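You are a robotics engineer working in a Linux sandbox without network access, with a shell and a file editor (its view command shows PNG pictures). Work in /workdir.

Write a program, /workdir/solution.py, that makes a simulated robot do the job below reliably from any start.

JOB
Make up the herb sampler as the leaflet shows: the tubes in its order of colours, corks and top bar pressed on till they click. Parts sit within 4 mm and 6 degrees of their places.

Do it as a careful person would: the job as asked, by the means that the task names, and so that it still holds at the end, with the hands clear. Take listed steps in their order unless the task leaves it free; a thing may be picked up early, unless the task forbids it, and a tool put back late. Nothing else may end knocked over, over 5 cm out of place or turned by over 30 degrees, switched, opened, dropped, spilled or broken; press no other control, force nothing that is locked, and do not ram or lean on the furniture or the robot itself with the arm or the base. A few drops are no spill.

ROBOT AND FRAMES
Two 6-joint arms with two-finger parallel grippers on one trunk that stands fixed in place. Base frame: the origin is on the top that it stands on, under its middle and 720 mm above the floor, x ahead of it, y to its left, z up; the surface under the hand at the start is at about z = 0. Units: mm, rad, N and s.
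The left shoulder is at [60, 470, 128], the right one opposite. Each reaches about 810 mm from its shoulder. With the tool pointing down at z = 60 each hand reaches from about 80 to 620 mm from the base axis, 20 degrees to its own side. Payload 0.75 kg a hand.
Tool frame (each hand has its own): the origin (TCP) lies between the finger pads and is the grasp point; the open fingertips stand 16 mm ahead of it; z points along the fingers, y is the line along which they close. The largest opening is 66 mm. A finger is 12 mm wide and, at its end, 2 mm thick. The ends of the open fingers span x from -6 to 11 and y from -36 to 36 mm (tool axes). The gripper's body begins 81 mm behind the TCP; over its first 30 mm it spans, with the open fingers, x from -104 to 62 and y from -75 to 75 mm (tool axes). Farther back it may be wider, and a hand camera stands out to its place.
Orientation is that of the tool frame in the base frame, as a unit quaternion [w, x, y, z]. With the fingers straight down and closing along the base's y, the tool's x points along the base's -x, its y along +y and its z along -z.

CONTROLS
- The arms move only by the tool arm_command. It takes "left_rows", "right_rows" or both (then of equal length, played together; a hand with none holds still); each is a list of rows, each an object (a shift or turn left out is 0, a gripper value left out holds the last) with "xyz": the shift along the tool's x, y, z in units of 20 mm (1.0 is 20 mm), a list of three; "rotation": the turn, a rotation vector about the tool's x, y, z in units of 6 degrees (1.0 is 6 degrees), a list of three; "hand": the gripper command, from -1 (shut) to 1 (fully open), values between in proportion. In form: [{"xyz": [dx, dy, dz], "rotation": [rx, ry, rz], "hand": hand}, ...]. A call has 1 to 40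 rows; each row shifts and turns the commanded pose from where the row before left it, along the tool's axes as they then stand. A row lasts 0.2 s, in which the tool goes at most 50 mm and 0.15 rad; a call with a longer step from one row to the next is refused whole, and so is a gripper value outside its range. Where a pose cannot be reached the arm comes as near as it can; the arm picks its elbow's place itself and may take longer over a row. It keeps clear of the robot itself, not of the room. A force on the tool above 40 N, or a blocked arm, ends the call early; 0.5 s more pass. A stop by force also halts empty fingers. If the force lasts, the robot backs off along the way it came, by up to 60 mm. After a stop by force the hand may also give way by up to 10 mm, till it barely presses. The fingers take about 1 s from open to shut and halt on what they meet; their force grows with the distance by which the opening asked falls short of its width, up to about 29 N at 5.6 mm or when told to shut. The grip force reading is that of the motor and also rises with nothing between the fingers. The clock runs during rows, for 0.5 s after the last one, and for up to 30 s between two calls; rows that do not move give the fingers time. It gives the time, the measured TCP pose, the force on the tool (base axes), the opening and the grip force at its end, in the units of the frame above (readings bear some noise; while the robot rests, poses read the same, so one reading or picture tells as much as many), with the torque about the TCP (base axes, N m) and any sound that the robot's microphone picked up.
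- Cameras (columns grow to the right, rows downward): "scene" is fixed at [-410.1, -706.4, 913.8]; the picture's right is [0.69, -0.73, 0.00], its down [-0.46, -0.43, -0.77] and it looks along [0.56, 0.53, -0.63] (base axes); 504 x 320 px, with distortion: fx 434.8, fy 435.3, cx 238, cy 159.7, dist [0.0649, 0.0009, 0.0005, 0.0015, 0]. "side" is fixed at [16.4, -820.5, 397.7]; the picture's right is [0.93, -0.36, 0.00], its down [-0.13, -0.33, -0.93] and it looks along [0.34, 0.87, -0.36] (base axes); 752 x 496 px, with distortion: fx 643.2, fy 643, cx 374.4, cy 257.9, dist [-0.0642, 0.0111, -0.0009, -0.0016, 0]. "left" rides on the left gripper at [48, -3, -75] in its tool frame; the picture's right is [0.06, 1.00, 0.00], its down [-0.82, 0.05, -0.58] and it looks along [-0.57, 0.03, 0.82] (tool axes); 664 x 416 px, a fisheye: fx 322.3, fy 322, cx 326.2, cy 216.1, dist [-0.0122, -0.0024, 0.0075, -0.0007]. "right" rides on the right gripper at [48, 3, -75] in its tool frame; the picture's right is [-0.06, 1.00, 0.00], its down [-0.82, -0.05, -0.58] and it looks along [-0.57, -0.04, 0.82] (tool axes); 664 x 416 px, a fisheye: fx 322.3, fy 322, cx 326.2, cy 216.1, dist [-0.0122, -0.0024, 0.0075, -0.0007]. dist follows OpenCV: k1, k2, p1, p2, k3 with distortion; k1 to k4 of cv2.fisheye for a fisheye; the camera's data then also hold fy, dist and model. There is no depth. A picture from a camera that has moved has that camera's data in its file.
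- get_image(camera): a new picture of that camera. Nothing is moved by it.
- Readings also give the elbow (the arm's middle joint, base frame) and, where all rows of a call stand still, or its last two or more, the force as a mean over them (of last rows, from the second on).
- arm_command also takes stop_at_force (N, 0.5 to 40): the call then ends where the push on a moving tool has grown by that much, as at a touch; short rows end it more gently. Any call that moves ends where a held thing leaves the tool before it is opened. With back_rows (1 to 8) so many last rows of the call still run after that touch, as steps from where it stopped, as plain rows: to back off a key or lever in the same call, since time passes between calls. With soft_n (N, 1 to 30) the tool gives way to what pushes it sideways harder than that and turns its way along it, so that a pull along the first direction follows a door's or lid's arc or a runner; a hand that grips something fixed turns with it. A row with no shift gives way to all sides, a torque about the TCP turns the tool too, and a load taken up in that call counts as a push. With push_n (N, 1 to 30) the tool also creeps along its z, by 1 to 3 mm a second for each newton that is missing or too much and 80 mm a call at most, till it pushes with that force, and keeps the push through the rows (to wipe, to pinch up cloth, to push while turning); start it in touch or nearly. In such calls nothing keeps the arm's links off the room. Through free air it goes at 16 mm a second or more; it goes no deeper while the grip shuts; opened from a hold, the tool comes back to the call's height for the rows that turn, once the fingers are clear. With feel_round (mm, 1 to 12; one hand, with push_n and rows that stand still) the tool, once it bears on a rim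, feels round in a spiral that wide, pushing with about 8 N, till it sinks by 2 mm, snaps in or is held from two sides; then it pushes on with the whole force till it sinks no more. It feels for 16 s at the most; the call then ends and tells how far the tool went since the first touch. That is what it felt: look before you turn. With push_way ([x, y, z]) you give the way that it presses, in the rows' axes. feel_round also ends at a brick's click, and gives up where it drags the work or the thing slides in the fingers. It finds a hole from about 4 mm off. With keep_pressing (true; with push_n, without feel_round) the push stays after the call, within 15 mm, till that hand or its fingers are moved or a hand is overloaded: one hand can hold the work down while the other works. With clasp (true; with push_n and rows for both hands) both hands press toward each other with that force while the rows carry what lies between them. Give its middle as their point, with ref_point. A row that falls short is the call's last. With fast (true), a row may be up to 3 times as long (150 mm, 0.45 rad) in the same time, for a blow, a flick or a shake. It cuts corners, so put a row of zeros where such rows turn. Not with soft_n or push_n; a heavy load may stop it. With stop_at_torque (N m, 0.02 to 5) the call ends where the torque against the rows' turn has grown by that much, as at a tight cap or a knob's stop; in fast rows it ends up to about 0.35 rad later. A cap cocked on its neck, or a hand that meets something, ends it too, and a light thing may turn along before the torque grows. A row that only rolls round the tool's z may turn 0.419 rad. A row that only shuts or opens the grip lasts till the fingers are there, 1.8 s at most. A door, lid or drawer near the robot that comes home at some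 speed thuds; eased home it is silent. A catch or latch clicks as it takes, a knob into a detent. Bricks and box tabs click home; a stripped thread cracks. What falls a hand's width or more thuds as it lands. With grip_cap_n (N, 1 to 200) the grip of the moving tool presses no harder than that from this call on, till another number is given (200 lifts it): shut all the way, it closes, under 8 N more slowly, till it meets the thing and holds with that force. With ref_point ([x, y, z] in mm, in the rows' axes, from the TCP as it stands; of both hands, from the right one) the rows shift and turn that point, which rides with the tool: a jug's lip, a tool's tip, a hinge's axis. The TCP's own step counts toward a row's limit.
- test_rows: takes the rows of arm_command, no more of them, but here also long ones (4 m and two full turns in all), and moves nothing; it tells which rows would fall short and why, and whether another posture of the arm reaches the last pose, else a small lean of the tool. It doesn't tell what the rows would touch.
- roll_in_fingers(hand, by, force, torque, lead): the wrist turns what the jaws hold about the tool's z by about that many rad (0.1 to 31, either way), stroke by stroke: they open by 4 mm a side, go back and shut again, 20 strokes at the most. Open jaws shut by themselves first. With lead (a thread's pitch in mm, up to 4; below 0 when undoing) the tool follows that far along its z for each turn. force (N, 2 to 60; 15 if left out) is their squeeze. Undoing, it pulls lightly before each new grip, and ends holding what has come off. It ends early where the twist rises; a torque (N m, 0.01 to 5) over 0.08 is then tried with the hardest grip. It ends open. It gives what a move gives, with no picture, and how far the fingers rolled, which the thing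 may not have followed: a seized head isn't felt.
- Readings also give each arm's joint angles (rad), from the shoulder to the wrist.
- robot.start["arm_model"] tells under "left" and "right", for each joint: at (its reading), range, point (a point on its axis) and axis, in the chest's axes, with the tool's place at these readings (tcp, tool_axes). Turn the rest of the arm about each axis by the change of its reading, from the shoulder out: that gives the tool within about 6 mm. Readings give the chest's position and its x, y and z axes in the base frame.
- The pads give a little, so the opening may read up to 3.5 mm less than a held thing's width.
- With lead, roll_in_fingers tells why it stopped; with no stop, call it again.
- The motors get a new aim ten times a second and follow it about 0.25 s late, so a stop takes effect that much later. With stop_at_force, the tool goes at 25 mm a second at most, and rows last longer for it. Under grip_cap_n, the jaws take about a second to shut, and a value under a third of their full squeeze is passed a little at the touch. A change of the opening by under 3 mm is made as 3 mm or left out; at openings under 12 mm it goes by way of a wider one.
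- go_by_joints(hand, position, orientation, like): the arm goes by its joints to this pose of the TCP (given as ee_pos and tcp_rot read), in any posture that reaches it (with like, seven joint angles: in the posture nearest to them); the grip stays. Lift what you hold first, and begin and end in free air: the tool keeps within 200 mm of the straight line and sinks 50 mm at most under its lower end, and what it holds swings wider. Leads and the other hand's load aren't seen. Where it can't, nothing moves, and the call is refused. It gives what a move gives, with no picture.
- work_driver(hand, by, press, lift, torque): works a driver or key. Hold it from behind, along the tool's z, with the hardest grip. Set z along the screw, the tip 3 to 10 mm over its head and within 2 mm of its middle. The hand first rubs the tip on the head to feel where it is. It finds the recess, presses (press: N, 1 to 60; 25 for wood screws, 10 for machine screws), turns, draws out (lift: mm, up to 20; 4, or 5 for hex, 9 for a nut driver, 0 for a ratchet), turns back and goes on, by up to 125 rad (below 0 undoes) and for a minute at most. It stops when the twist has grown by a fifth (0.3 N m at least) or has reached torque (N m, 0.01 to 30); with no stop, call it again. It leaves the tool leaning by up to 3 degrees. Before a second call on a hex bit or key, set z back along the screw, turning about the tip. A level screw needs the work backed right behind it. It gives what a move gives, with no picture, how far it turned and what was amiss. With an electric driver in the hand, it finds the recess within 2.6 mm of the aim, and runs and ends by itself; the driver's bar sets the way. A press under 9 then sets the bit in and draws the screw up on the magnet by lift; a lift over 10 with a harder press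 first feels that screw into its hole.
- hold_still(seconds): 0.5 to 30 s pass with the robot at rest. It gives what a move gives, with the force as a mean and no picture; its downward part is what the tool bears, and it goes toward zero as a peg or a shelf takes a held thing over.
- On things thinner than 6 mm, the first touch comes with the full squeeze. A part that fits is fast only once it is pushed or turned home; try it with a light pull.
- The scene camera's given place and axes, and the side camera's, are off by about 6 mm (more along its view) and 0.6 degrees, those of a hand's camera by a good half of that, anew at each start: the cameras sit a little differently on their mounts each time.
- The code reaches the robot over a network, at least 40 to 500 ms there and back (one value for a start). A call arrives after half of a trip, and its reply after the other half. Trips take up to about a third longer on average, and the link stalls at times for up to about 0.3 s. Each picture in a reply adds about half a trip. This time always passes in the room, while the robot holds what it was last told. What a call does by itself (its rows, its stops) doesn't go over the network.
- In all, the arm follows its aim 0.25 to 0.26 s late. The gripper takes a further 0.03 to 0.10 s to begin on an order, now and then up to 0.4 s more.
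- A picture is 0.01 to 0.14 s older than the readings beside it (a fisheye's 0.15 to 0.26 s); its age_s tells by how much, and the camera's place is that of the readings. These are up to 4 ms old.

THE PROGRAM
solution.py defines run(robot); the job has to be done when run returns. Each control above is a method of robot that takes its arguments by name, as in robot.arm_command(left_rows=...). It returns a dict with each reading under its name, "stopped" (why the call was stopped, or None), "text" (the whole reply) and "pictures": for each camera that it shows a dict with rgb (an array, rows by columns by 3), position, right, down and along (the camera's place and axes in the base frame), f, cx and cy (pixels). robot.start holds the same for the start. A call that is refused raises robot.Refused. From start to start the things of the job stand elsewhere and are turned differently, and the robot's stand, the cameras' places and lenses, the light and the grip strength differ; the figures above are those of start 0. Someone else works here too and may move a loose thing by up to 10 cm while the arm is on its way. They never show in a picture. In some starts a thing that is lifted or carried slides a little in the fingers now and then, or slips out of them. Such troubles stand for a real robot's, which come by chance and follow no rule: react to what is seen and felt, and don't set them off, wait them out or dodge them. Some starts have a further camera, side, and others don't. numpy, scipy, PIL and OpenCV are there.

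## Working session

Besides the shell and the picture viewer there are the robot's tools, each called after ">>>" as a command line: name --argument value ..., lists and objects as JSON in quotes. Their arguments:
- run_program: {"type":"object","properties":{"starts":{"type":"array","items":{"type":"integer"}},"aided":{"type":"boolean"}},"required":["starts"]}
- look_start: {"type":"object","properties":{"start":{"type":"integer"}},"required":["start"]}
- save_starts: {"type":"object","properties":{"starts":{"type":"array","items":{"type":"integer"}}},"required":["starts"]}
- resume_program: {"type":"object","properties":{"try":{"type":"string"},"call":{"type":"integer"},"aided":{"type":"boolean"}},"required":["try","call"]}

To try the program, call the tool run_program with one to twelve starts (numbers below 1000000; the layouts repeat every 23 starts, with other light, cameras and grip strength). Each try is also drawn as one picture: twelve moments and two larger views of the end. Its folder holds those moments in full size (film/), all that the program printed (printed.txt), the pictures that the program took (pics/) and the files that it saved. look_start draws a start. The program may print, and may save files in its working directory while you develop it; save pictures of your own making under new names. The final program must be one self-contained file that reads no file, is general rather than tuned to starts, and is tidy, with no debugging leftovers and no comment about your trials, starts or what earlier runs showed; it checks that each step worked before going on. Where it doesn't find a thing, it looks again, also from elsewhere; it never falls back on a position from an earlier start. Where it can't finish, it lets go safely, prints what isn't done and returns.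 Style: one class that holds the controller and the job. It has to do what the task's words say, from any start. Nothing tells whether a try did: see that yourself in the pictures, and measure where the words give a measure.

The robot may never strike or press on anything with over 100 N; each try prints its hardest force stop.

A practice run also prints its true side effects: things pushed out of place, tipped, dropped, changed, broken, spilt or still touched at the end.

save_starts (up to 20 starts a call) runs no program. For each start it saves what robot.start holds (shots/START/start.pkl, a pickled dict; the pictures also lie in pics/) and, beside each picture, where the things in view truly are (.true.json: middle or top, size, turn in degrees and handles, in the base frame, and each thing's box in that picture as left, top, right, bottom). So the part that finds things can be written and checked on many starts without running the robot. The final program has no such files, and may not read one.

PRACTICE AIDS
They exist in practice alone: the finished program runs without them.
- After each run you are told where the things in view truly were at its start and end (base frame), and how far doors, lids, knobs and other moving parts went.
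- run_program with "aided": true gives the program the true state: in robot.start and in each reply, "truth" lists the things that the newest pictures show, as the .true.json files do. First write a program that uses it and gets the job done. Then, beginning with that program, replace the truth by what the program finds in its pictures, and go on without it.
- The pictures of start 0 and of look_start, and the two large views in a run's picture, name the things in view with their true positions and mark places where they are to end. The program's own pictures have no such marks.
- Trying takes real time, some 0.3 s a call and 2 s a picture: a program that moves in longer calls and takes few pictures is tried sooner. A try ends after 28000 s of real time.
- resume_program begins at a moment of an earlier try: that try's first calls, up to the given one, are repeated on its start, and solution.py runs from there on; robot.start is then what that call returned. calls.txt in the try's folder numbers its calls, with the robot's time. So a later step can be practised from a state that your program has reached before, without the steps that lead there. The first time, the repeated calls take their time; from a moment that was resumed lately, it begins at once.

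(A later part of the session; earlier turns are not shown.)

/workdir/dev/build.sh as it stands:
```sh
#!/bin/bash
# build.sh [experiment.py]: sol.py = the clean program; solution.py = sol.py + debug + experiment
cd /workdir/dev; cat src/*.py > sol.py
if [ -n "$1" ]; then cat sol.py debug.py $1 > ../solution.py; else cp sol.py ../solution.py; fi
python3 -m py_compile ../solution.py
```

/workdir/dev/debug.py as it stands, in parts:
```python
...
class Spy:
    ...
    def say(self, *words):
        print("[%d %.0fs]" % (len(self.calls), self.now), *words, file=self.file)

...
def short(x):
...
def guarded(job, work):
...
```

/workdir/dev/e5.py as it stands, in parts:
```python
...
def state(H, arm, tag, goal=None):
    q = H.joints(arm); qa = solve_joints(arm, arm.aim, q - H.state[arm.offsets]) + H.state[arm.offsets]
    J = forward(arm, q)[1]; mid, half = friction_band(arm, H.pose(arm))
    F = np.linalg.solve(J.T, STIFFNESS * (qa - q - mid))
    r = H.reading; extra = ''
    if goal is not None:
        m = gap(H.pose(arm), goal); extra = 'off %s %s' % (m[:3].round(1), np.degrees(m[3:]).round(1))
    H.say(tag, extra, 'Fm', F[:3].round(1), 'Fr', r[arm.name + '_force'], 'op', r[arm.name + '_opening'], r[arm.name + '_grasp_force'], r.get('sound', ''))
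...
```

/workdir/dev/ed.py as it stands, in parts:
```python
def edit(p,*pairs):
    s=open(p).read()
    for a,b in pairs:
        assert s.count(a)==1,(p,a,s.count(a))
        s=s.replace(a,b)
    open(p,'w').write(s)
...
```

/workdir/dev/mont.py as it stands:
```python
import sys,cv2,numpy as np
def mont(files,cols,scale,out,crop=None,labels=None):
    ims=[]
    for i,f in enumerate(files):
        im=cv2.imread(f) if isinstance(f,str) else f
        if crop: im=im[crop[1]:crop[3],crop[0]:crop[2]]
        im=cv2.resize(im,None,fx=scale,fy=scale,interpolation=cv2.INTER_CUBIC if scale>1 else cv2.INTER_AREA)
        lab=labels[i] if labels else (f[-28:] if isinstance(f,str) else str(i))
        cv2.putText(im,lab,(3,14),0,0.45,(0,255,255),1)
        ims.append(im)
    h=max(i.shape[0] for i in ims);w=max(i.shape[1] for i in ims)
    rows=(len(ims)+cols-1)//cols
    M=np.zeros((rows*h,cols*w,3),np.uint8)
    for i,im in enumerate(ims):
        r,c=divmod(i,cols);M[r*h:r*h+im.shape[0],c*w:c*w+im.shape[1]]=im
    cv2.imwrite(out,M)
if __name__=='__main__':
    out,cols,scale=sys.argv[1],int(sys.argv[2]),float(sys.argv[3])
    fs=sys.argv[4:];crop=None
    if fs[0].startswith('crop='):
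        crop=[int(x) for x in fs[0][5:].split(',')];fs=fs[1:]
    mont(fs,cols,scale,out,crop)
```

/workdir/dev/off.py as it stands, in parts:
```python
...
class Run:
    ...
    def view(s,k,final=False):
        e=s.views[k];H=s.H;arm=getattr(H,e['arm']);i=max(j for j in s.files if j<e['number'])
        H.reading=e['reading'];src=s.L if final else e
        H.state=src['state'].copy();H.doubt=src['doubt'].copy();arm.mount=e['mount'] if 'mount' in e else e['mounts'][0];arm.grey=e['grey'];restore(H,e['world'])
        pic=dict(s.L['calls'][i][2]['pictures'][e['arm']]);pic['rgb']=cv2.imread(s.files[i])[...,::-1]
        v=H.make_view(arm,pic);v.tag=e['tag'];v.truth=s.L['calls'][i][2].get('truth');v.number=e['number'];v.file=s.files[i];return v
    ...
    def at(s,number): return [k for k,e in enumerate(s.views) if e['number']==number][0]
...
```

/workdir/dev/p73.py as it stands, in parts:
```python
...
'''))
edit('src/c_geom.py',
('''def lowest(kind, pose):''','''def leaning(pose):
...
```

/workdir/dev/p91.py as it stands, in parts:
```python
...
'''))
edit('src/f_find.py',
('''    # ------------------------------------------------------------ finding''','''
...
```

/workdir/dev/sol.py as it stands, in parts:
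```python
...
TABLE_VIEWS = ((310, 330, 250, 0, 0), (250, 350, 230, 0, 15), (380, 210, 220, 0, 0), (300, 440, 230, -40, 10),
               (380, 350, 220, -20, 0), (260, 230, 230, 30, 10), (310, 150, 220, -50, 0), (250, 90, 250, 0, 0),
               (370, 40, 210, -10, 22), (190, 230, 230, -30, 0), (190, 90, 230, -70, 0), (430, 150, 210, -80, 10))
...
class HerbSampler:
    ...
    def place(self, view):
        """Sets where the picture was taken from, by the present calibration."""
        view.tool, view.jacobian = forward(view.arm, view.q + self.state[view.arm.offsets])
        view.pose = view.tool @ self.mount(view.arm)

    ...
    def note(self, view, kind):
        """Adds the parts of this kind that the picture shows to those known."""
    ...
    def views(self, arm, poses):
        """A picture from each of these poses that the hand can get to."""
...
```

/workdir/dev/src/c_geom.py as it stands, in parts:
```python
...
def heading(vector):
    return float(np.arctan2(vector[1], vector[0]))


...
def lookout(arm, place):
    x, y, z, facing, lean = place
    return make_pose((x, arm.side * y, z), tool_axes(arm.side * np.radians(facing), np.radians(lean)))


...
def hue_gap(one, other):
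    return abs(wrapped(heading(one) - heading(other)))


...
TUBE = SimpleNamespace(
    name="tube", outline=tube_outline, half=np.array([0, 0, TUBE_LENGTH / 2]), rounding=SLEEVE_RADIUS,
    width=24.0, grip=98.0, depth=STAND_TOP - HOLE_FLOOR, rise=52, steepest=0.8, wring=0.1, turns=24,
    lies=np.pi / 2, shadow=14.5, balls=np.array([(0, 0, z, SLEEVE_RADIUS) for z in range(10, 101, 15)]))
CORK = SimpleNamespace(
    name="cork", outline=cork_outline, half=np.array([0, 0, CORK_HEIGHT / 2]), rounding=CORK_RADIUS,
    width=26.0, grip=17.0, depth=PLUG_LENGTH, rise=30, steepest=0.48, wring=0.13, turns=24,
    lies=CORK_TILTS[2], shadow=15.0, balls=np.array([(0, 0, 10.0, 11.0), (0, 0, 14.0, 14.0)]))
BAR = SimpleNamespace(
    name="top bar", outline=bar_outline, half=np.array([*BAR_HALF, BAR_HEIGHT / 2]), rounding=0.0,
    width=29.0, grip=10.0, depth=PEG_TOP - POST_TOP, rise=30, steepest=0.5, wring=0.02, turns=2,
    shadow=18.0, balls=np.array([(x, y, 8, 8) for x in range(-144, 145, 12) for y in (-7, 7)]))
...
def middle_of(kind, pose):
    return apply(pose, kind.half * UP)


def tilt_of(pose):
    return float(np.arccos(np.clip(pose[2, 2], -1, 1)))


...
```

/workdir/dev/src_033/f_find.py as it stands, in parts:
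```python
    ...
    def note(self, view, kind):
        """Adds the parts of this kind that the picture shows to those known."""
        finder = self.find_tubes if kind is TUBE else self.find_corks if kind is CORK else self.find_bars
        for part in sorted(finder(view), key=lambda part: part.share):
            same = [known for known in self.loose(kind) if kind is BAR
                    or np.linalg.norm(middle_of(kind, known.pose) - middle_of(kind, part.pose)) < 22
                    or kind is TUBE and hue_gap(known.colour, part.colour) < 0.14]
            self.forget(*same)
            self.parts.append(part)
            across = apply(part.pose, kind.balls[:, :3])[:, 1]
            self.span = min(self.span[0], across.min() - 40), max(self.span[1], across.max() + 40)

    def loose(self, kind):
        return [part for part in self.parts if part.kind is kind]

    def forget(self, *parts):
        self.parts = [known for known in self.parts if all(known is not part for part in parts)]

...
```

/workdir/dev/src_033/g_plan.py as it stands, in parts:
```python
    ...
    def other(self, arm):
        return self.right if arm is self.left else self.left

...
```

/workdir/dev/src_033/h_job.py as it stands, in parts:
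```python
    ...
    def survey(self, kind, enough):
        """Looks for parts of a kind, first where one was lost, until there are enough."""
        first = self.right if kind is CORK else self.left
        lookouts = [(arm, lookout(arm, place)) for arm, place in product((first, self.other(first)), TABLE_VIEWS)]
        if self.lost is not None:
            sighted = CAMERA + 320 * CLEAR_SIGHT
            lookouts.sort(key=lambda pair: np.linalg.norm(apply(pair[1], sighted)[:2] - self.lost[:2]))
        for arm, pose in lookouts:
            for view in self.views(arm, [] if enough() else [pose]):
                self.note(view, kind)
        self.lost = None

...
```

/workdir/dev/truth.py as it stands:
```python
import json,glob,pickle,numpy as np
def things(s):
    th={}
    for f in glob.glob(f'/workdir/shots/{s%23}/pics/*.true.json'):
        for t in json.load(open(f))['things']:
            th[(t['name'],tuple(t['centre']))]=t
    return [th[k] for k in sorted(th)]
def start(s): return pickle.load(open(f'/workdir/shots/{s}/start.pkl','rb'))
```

View /tmp/a.png

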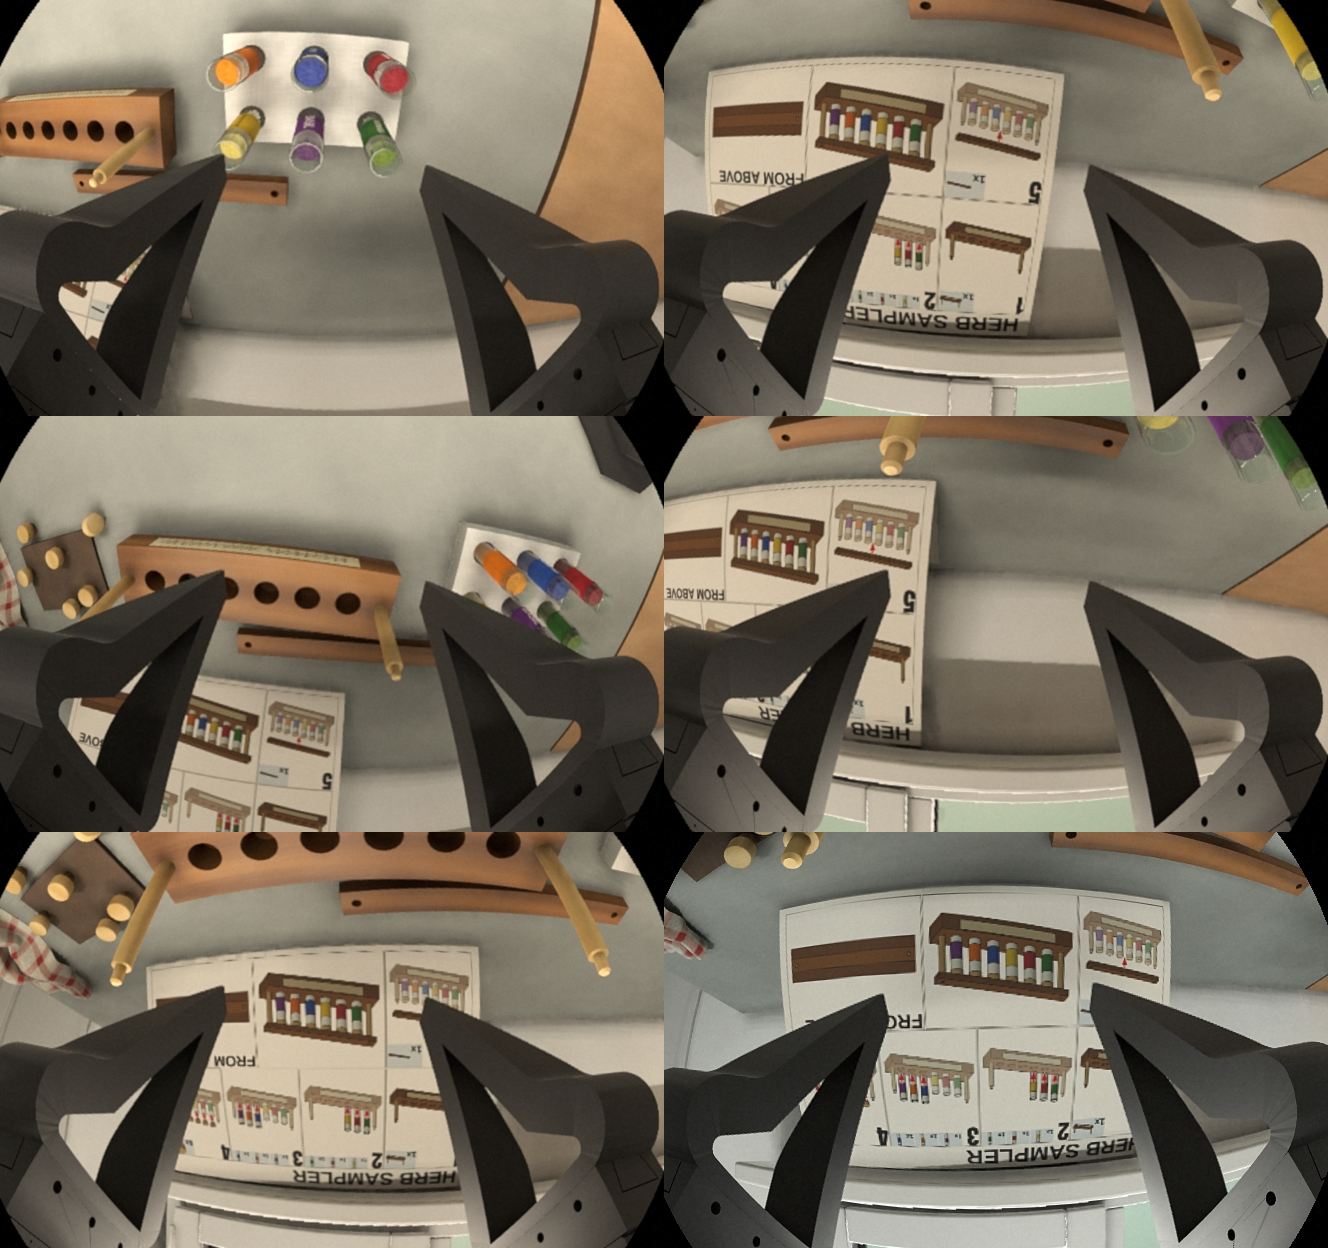

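```bash
cd /workdir/dev; sed -n 120,200p debug.py; cat none.py; cat e27.py
```

```text
    def press(self, arm, point, forces):
        self.pressing = point, apply(self.pose(arm), point)
        self.say("    touch", short(apply(inverse(self.stand()), self.pressing[1])), "lean %.0f" % np.degrees(lean_of(self.pose(arm))))
        try: return super().press(arm, point, forces)
        finally: self.pressing = None

    def lead(self, arm, *angles):
        super().lead(arm, *angles)
        if getattr(self, "pressing", None):
            out = unit((self.pressing[1] - arm.points[1]) * (1, 1, 0)); axes = np.array([out, np.cross(UP, out), UP])
            self.say("      pressed", short(axes @ (apply(self.pose(arm), self.pressing[0]) - self.pressing[1])), short(axes @ self.reading[arm.name + "_force"]))

    def ease(self, arm, point, goal):
        before = self.miss(arm, point, goal)
        super().ease(arm, point, goal)
        self.say("      ease", short(before * (1, 1, 1, 138)), "->", short(self.miss(arm, point, goal) * (1, 1, 1, 138)))

    def wring(self, arm, point, angle):
        before = self.pose(arm)
        super().wring(arm, point, angle)
        self.say("      wring", short(-self.miss(arm, point, before) * (1, 1, 1, 138)))

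    def set_opening(self, arm, opening):
        super().set_opening(arm, opening)
        self.say("    opening", short(opening), self.opening(arm), self.reading[arm.name + "_grasp_force"])

    def checkpoint(self, name):
        arms = [{k: getattr(a, k) for k in ("aim", "trim", "mount", "grey")} for a in (self.left, self.right)]
        pickle.dump(dict(world=dump(self), state=self.state, doubt=self.doubt, arms=arms, calls=len(self.robot.calls)), open("cp_%s.pkl" % name, "wb"))
        self.say("CHECKPOINT", name, len(self.robot.calls))

    def resume(self, path):
        cp = pickle.load(open(path, "rb"))
        restore(self, cp["world"]); self.state, self.doubt = cp["state"], cp["doubt"]
        for arm, values in zip((self.left, self.right), cp["arms"]): vars(arm).update(values)

    def persist(self, step, *arguments):
        self.checkpoint("%03d" % len(self.robot.calls))
        return super().persist(step, *arguments)

    def __init__(self, robot):
        super().__init__(Spy(robot))
        self.say, self.shots, self.tag = self.robot.say, [], ""
        self.truth0 = robot.start.get("truth")

    def look(self, arm, *args, **kwargs):
        view = super().look(arm, *args, **kwargs)
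        view.number = len(self.robot.calls)
        self.shots.append(dict(number=view.number, arm=arm.name, tag=self.tag, reading=plain(self.reading),
                               state=self.state.copy(), doubt=self.doubt.copy(), mount=arm.mount,
                               grey=arm.grey, world=dump(self)))
        return view

    def save(self):
        pickle.dump(dict(start=plain(self.robot.start), calls=self.robot.calls, views=self.shots,
                         state=self.state, doubt=self.doubt), open("log.pkl", "wb"))

    def true(self, word):
        return [t for t in self.truth0 if word in t["name"]]


def guarded(job, work):
    try:
        work()
    except Exception:
        job.say(traceback.format_exc())
        print(traceback.format_exc().splitlines()[-1][-150:])
    finally:
        job.save()


def run(robot):
    H = Dev(robot)
    guarded(H, H.run)
    H.checkpoint("end")


def resumed(robot, folder, name):
    """A Dev at checkpoint `name` of an earlier try; resume_program must be given the same call."""
    class Old:



class Shifter(Dev):
    """Forces the early shift of the bar, then only puts the bar on."""
    forced = 0

    def plan_bar(self, bar, pose):
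        if not self.forced:
            self.origin, self.forced = pose[:3, 3].copy(), 1
        return super().plan_bar(bar, pose) if np.linalg.norm(pose[:3, 3] - self.origin) > 35 else None

    def put(self, place):
        if place.kind is BAR: super().put(place)


def run(robot):
    H = Shifter(robot)
    guarded(H, H.run)
```

```bash
cd /workdir/dev; cat > e28.py <<'E'

class Opener(Dev):
    """Only the opening steps."""
    def read_leaflet(self, view, tubes):
        order = super().read_leaflet(view, tubes)
        self.say("    leaflet", short(view), [(short(t), round(t.share, 2), round(np.degrees(heading(t.colour))), round(np.linalg.norm(t.colour), 2)) for t in tubes], bool(order))
        return order

    def recover(self):
        if self.plate: raise KeyError("stop")
        super().recover()

    def free_bar(self): raise KeyError("read")


def run(robot):
    H = Opener(robot)
    guarded(H, H.run)
E
./build.sh e28.py
```

```text
(no output)
```

>>> run_program --starts '[148]' --aided true

```text
start 148: the program ran to its end; ended at 81 s after 54 calls; force stops 0; side effects: none; picture: runs/034_start148/film.png
truly, at the start (base frame, mm): teak tube stand middle [349.0, 16.0, 73.0], turned -95.0 degrees; moringa tube middle [353.0, 378.0, 61.0], turned -90.0 degrees; roselle tube middle [293.0, 379.0, 61.0], turned -90.0 degrees; lemongrass tube middle [353.0, 262.0, 61.0], turned -90.0 degrees; blue pea tube middle [293.0, 321.0, 61.0], turned -90.0 degrees; turmeric tube middle [293.0, 263.0, 61.0], turned -90.0 degrees; basil tube middle [353.0, 320.0, 61.0], turned -90.0 degrees; cork middle [277.0, -186.0, 13.0], turned -142.0 degrees; cork middle [311.0, -260.0, 18.0], turned 16.0 degrees; cork middle [336.0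, -344.0, 18.0], turned 174.0 degrees; cork middle [368.0, -215.0, 18.0], turned 95.0 degrees; cork middle [389.0, -257.0, 18.0], turned 72.0 degrees; cork middle [271.0, -319.0, 12.0], turned 17.0 degrees; top bar middle [441.0, 144.0, 8.0], turned -92.0 degrees; small parts board middle [344.0, -273.0, 3.0], turned -85.0 degrees; filling block middle [323.0, 321.0, 13.0], turned -90.0 degrees
truly, at the end (base frame, mm): teak tube stand middle [349.0, 16.0, 73.0], turned -95.0 degrees; moringa tube middle [353.0, 378.0, 61.0], turned -90.0 degrees; roselle tube middle [293.0, 379.0, 61.0], turned -90.0 degrees; lemongrass tube middle [353.0, 262.0, 61.0], turned -90.0 degrees; blue pea tube middle [293.0, 321.0, 61.0], turned -90.0 degrees; turmeric tube middle [293.0, 263.0, 61.0], turned -90.0 degrees; basil tube middle [353.0, 320.0, 61.0], turned -90.0 degrees; cork middle [277.0, -186.0, 13.0], turned -142.0 degrees; cork middle [311.0, -260.0, 18.0], turned 16.0 degrees; cork middle [336.0, -344.0, 18.0], turned 174.0 degrees; cork middle [368.0, -215.0, 18.0], turned 95.0 degrees; cork middle [389.0, -257.0, 18.0], turned 72.0 degrees; cork middle [271.0, -319.0, 12.0], turned 17.0 degrees; top bar middle [441.0, 144.0, 8.0], turned -92.0 degrees; filling block middle [323.0, 321.0, 13.0], turned -90.0 degrees; small parts board middle [344.0, -273.0, 3.0], turned -85.0 degrees
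KeyError: 'read'
```

```bash
cd /workdir; cp dev/final_033.py solution.py; cut -c1-600 runs/034_start148/log.txt | tail -30; ls runs/034_start148/pics | grep png | tr '\n' ' '; cmp runs/034_start148/pics/043_left.png runs/033_start148/pics/043_left.png
```

```text
[31 46s] CHECKPOINT 031 31
[31 46s] > survey_leaflet 
[35 54s]     find_tubes v35 -> [tube([358.0, 260.4, 56.4] t1) tube([296.6, 261.4, 61.0] t0) tube([294.8, 375.7, 58.7] t1) tube([357.4, 378.1, 60.0] t0) tube([357.0, 319.5, 60.6] t0)]
[38 57s]     find_tubes v38 -> [tube([297.2, 261.0, 59.9] t0) tube([297.1, 377.9, 59.9] t0) tube([359.5, 260.1, 57.6] t0) tube([297.2, 319.4, 59.6] t0) tube([357.3, 319.4, 60.8] t0) tube([359.8, 378.4, 56.4] t0)]
[41 63s]     find_bars v41 -> []
[41 63s]     leaflet v41 [('tube([297.1, 377.9, 59.9] t0)', 0.93, -1, np.float32(0.58)), ('tube([359.5, 260.1, 57.6] t0)', 0.92, 46, np.float32(0.65)), ('tube([297.2, 261.0, 59.9] t0)', 0.9, 23, np.float32(0.64)), ('tube([297.2, 319.4, 59.6] t0)', 0.88, -133, np.float32(0.48)), ('tube([359.8, 378.4, 56.4] t0)', 0.88, 111, np.float32(0.36)), ('tube([357.3, 319.4, 60.8] t0)', 0.85, -74, np.float32(0.39))] True
[41 63s] CHECKPOINT 041 41
[44 67s]     find_bars v44 -> []
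[47 71s]     find_bars v47 -> []
[50 75s]     find_bars v50 -> [top bar([445.1, 143.8, 8.3] t0)]
[50 75s] CHECKPOINT 050 50
[54 81s]     find_corks v54 -> [cork([273.9, -319.6, 8.6] t0) cork([339.1, -345.1, 11.7] t1) cork([313.9, -260.0, 13.0] t0) cork([393.1, -256.5, 11.4] t0) cork([278.7, -187.3, 12.9] t68) cork([371.5, -214.2, 12.6] t0)]
[54 81s] CHECKPOINT 054 54
[54 81s] Traceback (most recent call last):
  File "solution.py", line 2041, in guarded
    work()
    ~~~~^^
  File "solution.py", line 1844, in run
    self.persist(self.free_bar)
    ~~~~~~~~~~~~^^^^^^^^^^^^^^^
  File "solution.py", line 2016, in persist
    return super().persist(step, *arguments)
           ~~~~~~~~~~~~~~~^^^^^^^^^^^^^^^^^^
  File "solution.py", line 1823, in persist
    return step(*arguments)
  File "solution.py", line 2098, in free_bar
    def free_bar(self): raise KeyError("read")
                        ^^^^^^^^^^^^^^^^^^^^^^
KeyError: 'read'

000_left.png 000_right.png 000_scene.png 000_side.png 007_left.png 010_left.png 014_left.png 018_left.png 022_left.png 027_right.png 030_right.png 034_right.png 038_right.png 043_left.png 047_left.png 051_left.png 055_left.png 058_left.png 062_left.png 067_right.png runs/034_start148/pics/043_left.png runs/033_start148/pics/043_left.png differ: byte 44, line 3
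```

```bash
cd /workdir/dev; cat > t95.py <<'E'
from off import *
R=Run('034_start148');k=R.at(35);e=R.views[k];i=max(j for j in R.files if j<35)
print(R.files[i]); print(open(R.files[i][:-3]+'json').read()[:120]);print(open('/workdir/runs/033_start148/pics/043_left.json').read()[:120])
for f in (R.files[i],'/workdir/runs/033_start148/pics/043_left.png'):
  R.files[i]=f
  for seed in range(8):
    v=R.view(k);H=R.H;H.random=np.random.default_rng(seed);H.parts=[]
    H.state[:6]+=np.random.default_rng(seed).normal(size=6)*0.001*(seed>0);H.place(v)
    H.note(v,TUBE)
    print(f[14:17],seed,[(middle_of(TUBE,t.pose).round().astype(int).tolist(),round(t.share,2),t.hits,round(np.degrees(heading(t.colour)))) for t in H.parts])
E
python3 t95.py
```

```text
/workdir/runs/034_start148/pics/043_left.png
{"position": [261.1, 330.7, 323.3], "right": [-0.0183, 0.999, 0.0414], "down": [0.8193, -0.0088, 0.5733], "along": [0.57
{"position": [262.0, 329.8, 323.1], "right": [-0.0182, 0.9987, 0.0479], "down": [0.8203, -0.0126, 0.5719], "along": [0.5
034 0 [([295, 376, 59], 0.79, 57, -1), ([358, 260, 56], 0.89, 64, 46), ([357, 378, 60], 0.92, 66, 109), ([357, 320, 61], 0.92, 66, -76), ([297, 261, 61], 0.93, 67, 22)]
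034 1 [([294, 376, 59], 0.81, 58, -1), ([358, 261, 56], 0.86, 62, 46), ([357, 320, 60], 0.9, 65, -76), ([357, 379, 60], 0.92, 66, 109), ([296, 262, 61], 0.93, 67, 22)]
034 2 [([295, 377, 59], 0.83, 60, -1), ([295, 321, 56], 0.83, 60, -129), ([358, 261, 56], 0.86, 62, 46), ([357, 379, 60], 0.92, 66, 109), ([357, 321, 61], 0.92, 66, -76), ([297, 262, 61], 0.93, 67, 22)]
034 3 [([295, 375, 59], 0.81, 58, -1), ([358, 260, 57], 0.89, 64, 46), ([357, 319, 61], 0.9, 65, -76), ([358, 378, 60], 0.92, 66, 109), ([296, 261, 61], 0.93, 67, 22)]
034 4 [([296, 378, 62], 0.76, 55, -1), ([358, 260, 56], 0.88, 63, 46), ([357, 320, 60], 0.9, 65, -76), ([357, 378, 60], 0.92, 66, 109), ([297, 261, 61], 0.94, 68, 22)]
034 5 [([295, 376, 59], 0.79, 57, -1), ([295, 320, 56], 0.83, 60, -130), ([358, 260, 57], 0.88, 63, 46), ([357, 320, 61], 0.9, 65, -76), ([357, 378, 60], 0.92, 66, 109), ([296, 261, 61], 0.93, 67, 22)]
034 6 [([295, 375, 59], 0.83, 60, -1), ([358, 260, 57], 0.86, 62, 46), ([358, 378, 60], 0.92, 66, 109), ([357, 319, 61], 0.92, 66, -76), ([297, 261, 61], 0.93, 67, 22)]
034 7 [([295, 376, 59], 0.82, 59, -1), ([358, 260, 56], 0.86, 62, 46), ([358, 378, 60], 0.92, 66, 109), ([357, 320, 61], 0.92, 66, -76), ([297, 262, 61], 0.93, 67, 22)]
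033 0 [([377, 246, 59], 0.78, 42, 53), ([296, 377, 62], 0.81, 58, -1), ([357, 260, 57], 0.88, 63, 44), ([357, 319, 61], 0.88, 63, -74), ([357, 377, 60], 0.9, 65, 112), ([296, 260, 61], 0.94, 68, 22)]
033 1 [([296, 377, 62], 0.81, 58, -1), ([356, 319, 61], 0.88, 63, -75), ([357, 260, 57], 0.9, 65, 45), ([357, 378, 60], 0.9, 65, 112), ([296, 261, 61], 0.96, 69, 22)]
033 2 [([296, 378, 63], 0.81, 58, -1), ([357, 320, 61], 0.86, 62, -75), ([358, 261, 57], 0.89, 64, 45), ([357, 378, 60], 0.9, 65, 112), ([296, 261, 61], 0.96, 69, 22)]
033 3 [([296, 377, 63], 0.79, 57, -1), ([358, 259, 57], 0.88, 63, 45), ([357, 318, 61], 0.89, 64, -75), ([357, 377, 60], 0.9, 65, 112), ([296, 260, 61], 0.94, 68, 22)]
033 4 [([296, 377, 62], 0.81, 58, -1), ([357, 260, 57], 0.88, 63, 45), ([357, 319, 61], 0.88, 63, -74), ([357, 377, 60], 0.9, 65, 112), ([296, 260, 60], 0.96, 69, 22)]
033 5 [([296, 377, 63], 0.81, 58, -1), ([295, 319, 56], 0.83, 60, -125), ([357, 260, 57], 0.88, 63, 44), ([357, 319, 61], 0.88, 63, -75), ([357, 378, 60], 0.9, 65, 112), ([296, 261, 61], 0.96, 69, 22)]
033 6 [([358, 259, 57], 0.88, 63, 45), ([357, 318, 61], 0.88, 63, -75), ([357, 377, 60], 0.9, 65, 112), ([296, 260, 61], 0.94, 68, 22)]
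033 7 [([296, 319, 56], 0.79, 57, -124), ([296, 377, 62], 0.81, 58, -1), ([358, 260, 57], 0.88, 63, 45), ([357, 319, 61], 0.88, 63, -75), ([357, 378, 60], 0.89, 64, 112), ([296, 261, 61], 0.96, 69, 22)]
```

```bash
cd /workdir/dev; cat ed.py; cat > p95.py <<'E'
from ed import edit
edit('src/f_find.py',
('''        for part in sorted(finder(view), key=lambda part: part.share):
            same = [known for known in self.loose(kind) if kind is BAR
                    or np.linalg.norm(middle_of(kind, known.pose) - middle_of(kind, part.pose)) < 22
                    or kind is TUBE and hue_gap(known.colour, part.colour) < 0.14]
            self.forget(*same)
''','''        for part in sorted(finder(view), key=lambda part: part.share):
            self.forget(*(known for known in self.loose(kind) if same_part(known, part)))
'''))
edit('src/c_geom.py',
('''def tilt_of(pose):''','''def same_part(one, other):
    """Whether two sightings of one kind are of the same part."""
    apart = np.linalg.norm(middle_of(one.kind, one.pose) - middle_of(one.kind, other.pose))
    alike = one.kind is TUBE and hue_gap(one.colour, other.colour) < (0.25 if apart < 45 else 0.14)
    return one.kind is BAR or apart < 22 or alike


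def tilt_of(pose):'''))
E
python3 p95.py; grep -n "def survey_leaflet" -A18 src/g_plan.py src/h_job.py | cut -c1-150
```

```text
def edit(p,*pairs):
    s=open(p).read()
    for a,b in pairs:
        assert s.count(a)==1,(p,a,s.count(a))
        s=s.replace(a,b)
    open(p,'w').write(s)
def between(p,a,b,new):
    s=open(p).read();i=s.index(a);j=s.index(b,i) if b else len(s);open(p,'w').write(s[:i]+new+s[j:])
src/h_job.py:67:    def survey_leaflet(self):
src/h_job.py-68-        """Finds the tubes, reads their order, and lists the places to fill in the order of the steps."""
src/h_job.py-69-        self.survey(TUBE, lambda: len(self.loose(TUBE)) >= 6)
src/h_job.py-70-        tubes = sorted(self.loose(TUBE), key=lambda tube: -tube.share)[:6]
src/h_job.py-71-        if len(tubes) < 6:
src/h_job.py-72-            raise Trouble(f"only {len(tubes)} tubes are to be seen")
src/h_job.py-73-        self.note_block(tubes)
src/h_job.py-74-        for view in chain(*(self.views(arm, [lookout(arm, place) for place in LEAFLET_VIEWS]) for arm in self.arms)):
src/h_job.py-75-            self.note(view, BAR)
src/h_job.py-76-            order = self.read_leaflet(view, tubes)
src/h_job.py-77-            if order:
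src/h_job.py-78-                break
src/h_job.py-79-        else:
src/h_job.py-80-            raise Trouble("the leaflet cannot be read")
src/h_job.py-81-        holes = HOLES if self.plate < 0 else HOLES[::-1]
src/h_job.py-82-        row = [make_place(TUBE, f"tube {k + 1}", holes[k], HOLE_FLOOR, order[k].colour) for k in range(6)]
src/h_job.py-83-        for step in (row[:3], row[3:]):
src/h_job.py-84-            self.places += sorted(step, key=lambda place: place.seat[0, 3])
src/h_job.py-85-        for x in HOLES[[2, 1, 0, 3, 4, 5]]:
```

```bash
cd /workdir/dev; cat > p96.py <<'E'
from ed import edit
edit('src/h_job.py',
('''        first = self.right if kind is CORK else self.left
        lookouts = [(arm, lookout(arm, place)) for arm, place in product((first, self.other(first)), TABLE_VIEWS)]
''','''        arms, places = self.arms[::-1] if kind is CORK else self.arms, np.roll(TABLE_VIEWS, -self.setbacks, axis=0)
        lookouts = [(arm, lookout(arm, place)) for arm, place in product(arms, places)]
'''),
('''        """Finds the tubes, reads their order, and lists the places to fill in the order of the steps."""
        self.survey(TUBE''','''        """Finds the tubes afresh, reads their order, and lists the places to fill in the order of the steps."""
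        self.forget(*self.loose(TUBE))
        self.survey(TUBE'''))
E
python3 p96.py; ./build.sh none.py; python3 t95.py | grep ^033 | cut -c1-260; awk 'length>120' src/*.py
```

```text
033 0 [([296, 377, 62], 0.81, 58, -1), ([357, 260, 57], 0.88, 63, 44), ([357, 319, 61], 0.88, 63, -74), ([357, 377, 60], 0.9, 65, 112), ([296, 260, 61], 0.94, 68, 22)]
033 1 [([296, 377, 62], 0.81, 58, -1), ([356, 319, 61], 0.88, 63, -75), ([357, 260, 57], 0.9, 65, 45), ([357, 378, 60], 0.9, 65, 112), ([296, 261, 61], 0.96, 69, 22)]
033 2 [([296, 378, 63], 0.81, 58, -1), ([357, 320, 61], 0.86, 62, -75), ([358, 261, 57], 0.89, 64, 45), ([357, 378, 60], 0.9, 65, 112), ([296, 261, 61], 0.96, 69, 22)]
033 3 [([296, 377, 63], 0.79, 57, -1), ([358, 259, 57], 0.88, 63, 45), ([357, 318, 61], 0.89, 64, -75), ([357, 377, 60], 0.9, 65, 112), ([296, 260, 61], 0.94, 68, 22)]
033 4 [([296, 377, 62], 0.81, 58, -1), ([357, 260, 57], 0.88, 63, 45), ([357, 319, 61], 0.88, 63, -74), ([357, 377, 60], 0.9, 65, 112), ([296, 260, 60], 0.96, 69, 22)]
033 5 [([296, 377, 63], 0.81, 58, -1), ([295, 319, 56], 0.83, 60, -125), ([357, 260, 57], 0.88, 63, 44), ([357, 319, 61], 0.88, 63, -75), ([357, 378, 60], 0.9, 65, 112), ([296, 261, 61], 0.96, 69, 22)]
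033 6 [([358, 259, 57], 0.88, 63, 45), ([357, 318, 61], 0.88, 63, -75), ([357, 377, 60], 0.9, 65, 112), ([296, 260, 61], 0.94, 68, 22)]
033 7 [([296, 319, 56], 0.79, 57, -124), ([296, 377, 62], 0.81, 58, -1), ([358, 260, 57], 0.88, 63, 45), ([357, 319, 61], 0.88, 63, -75), ([357, 378, 60], 0.89, 64, 112), ([296, 261, 61], 0.96, 69, 22)]
```

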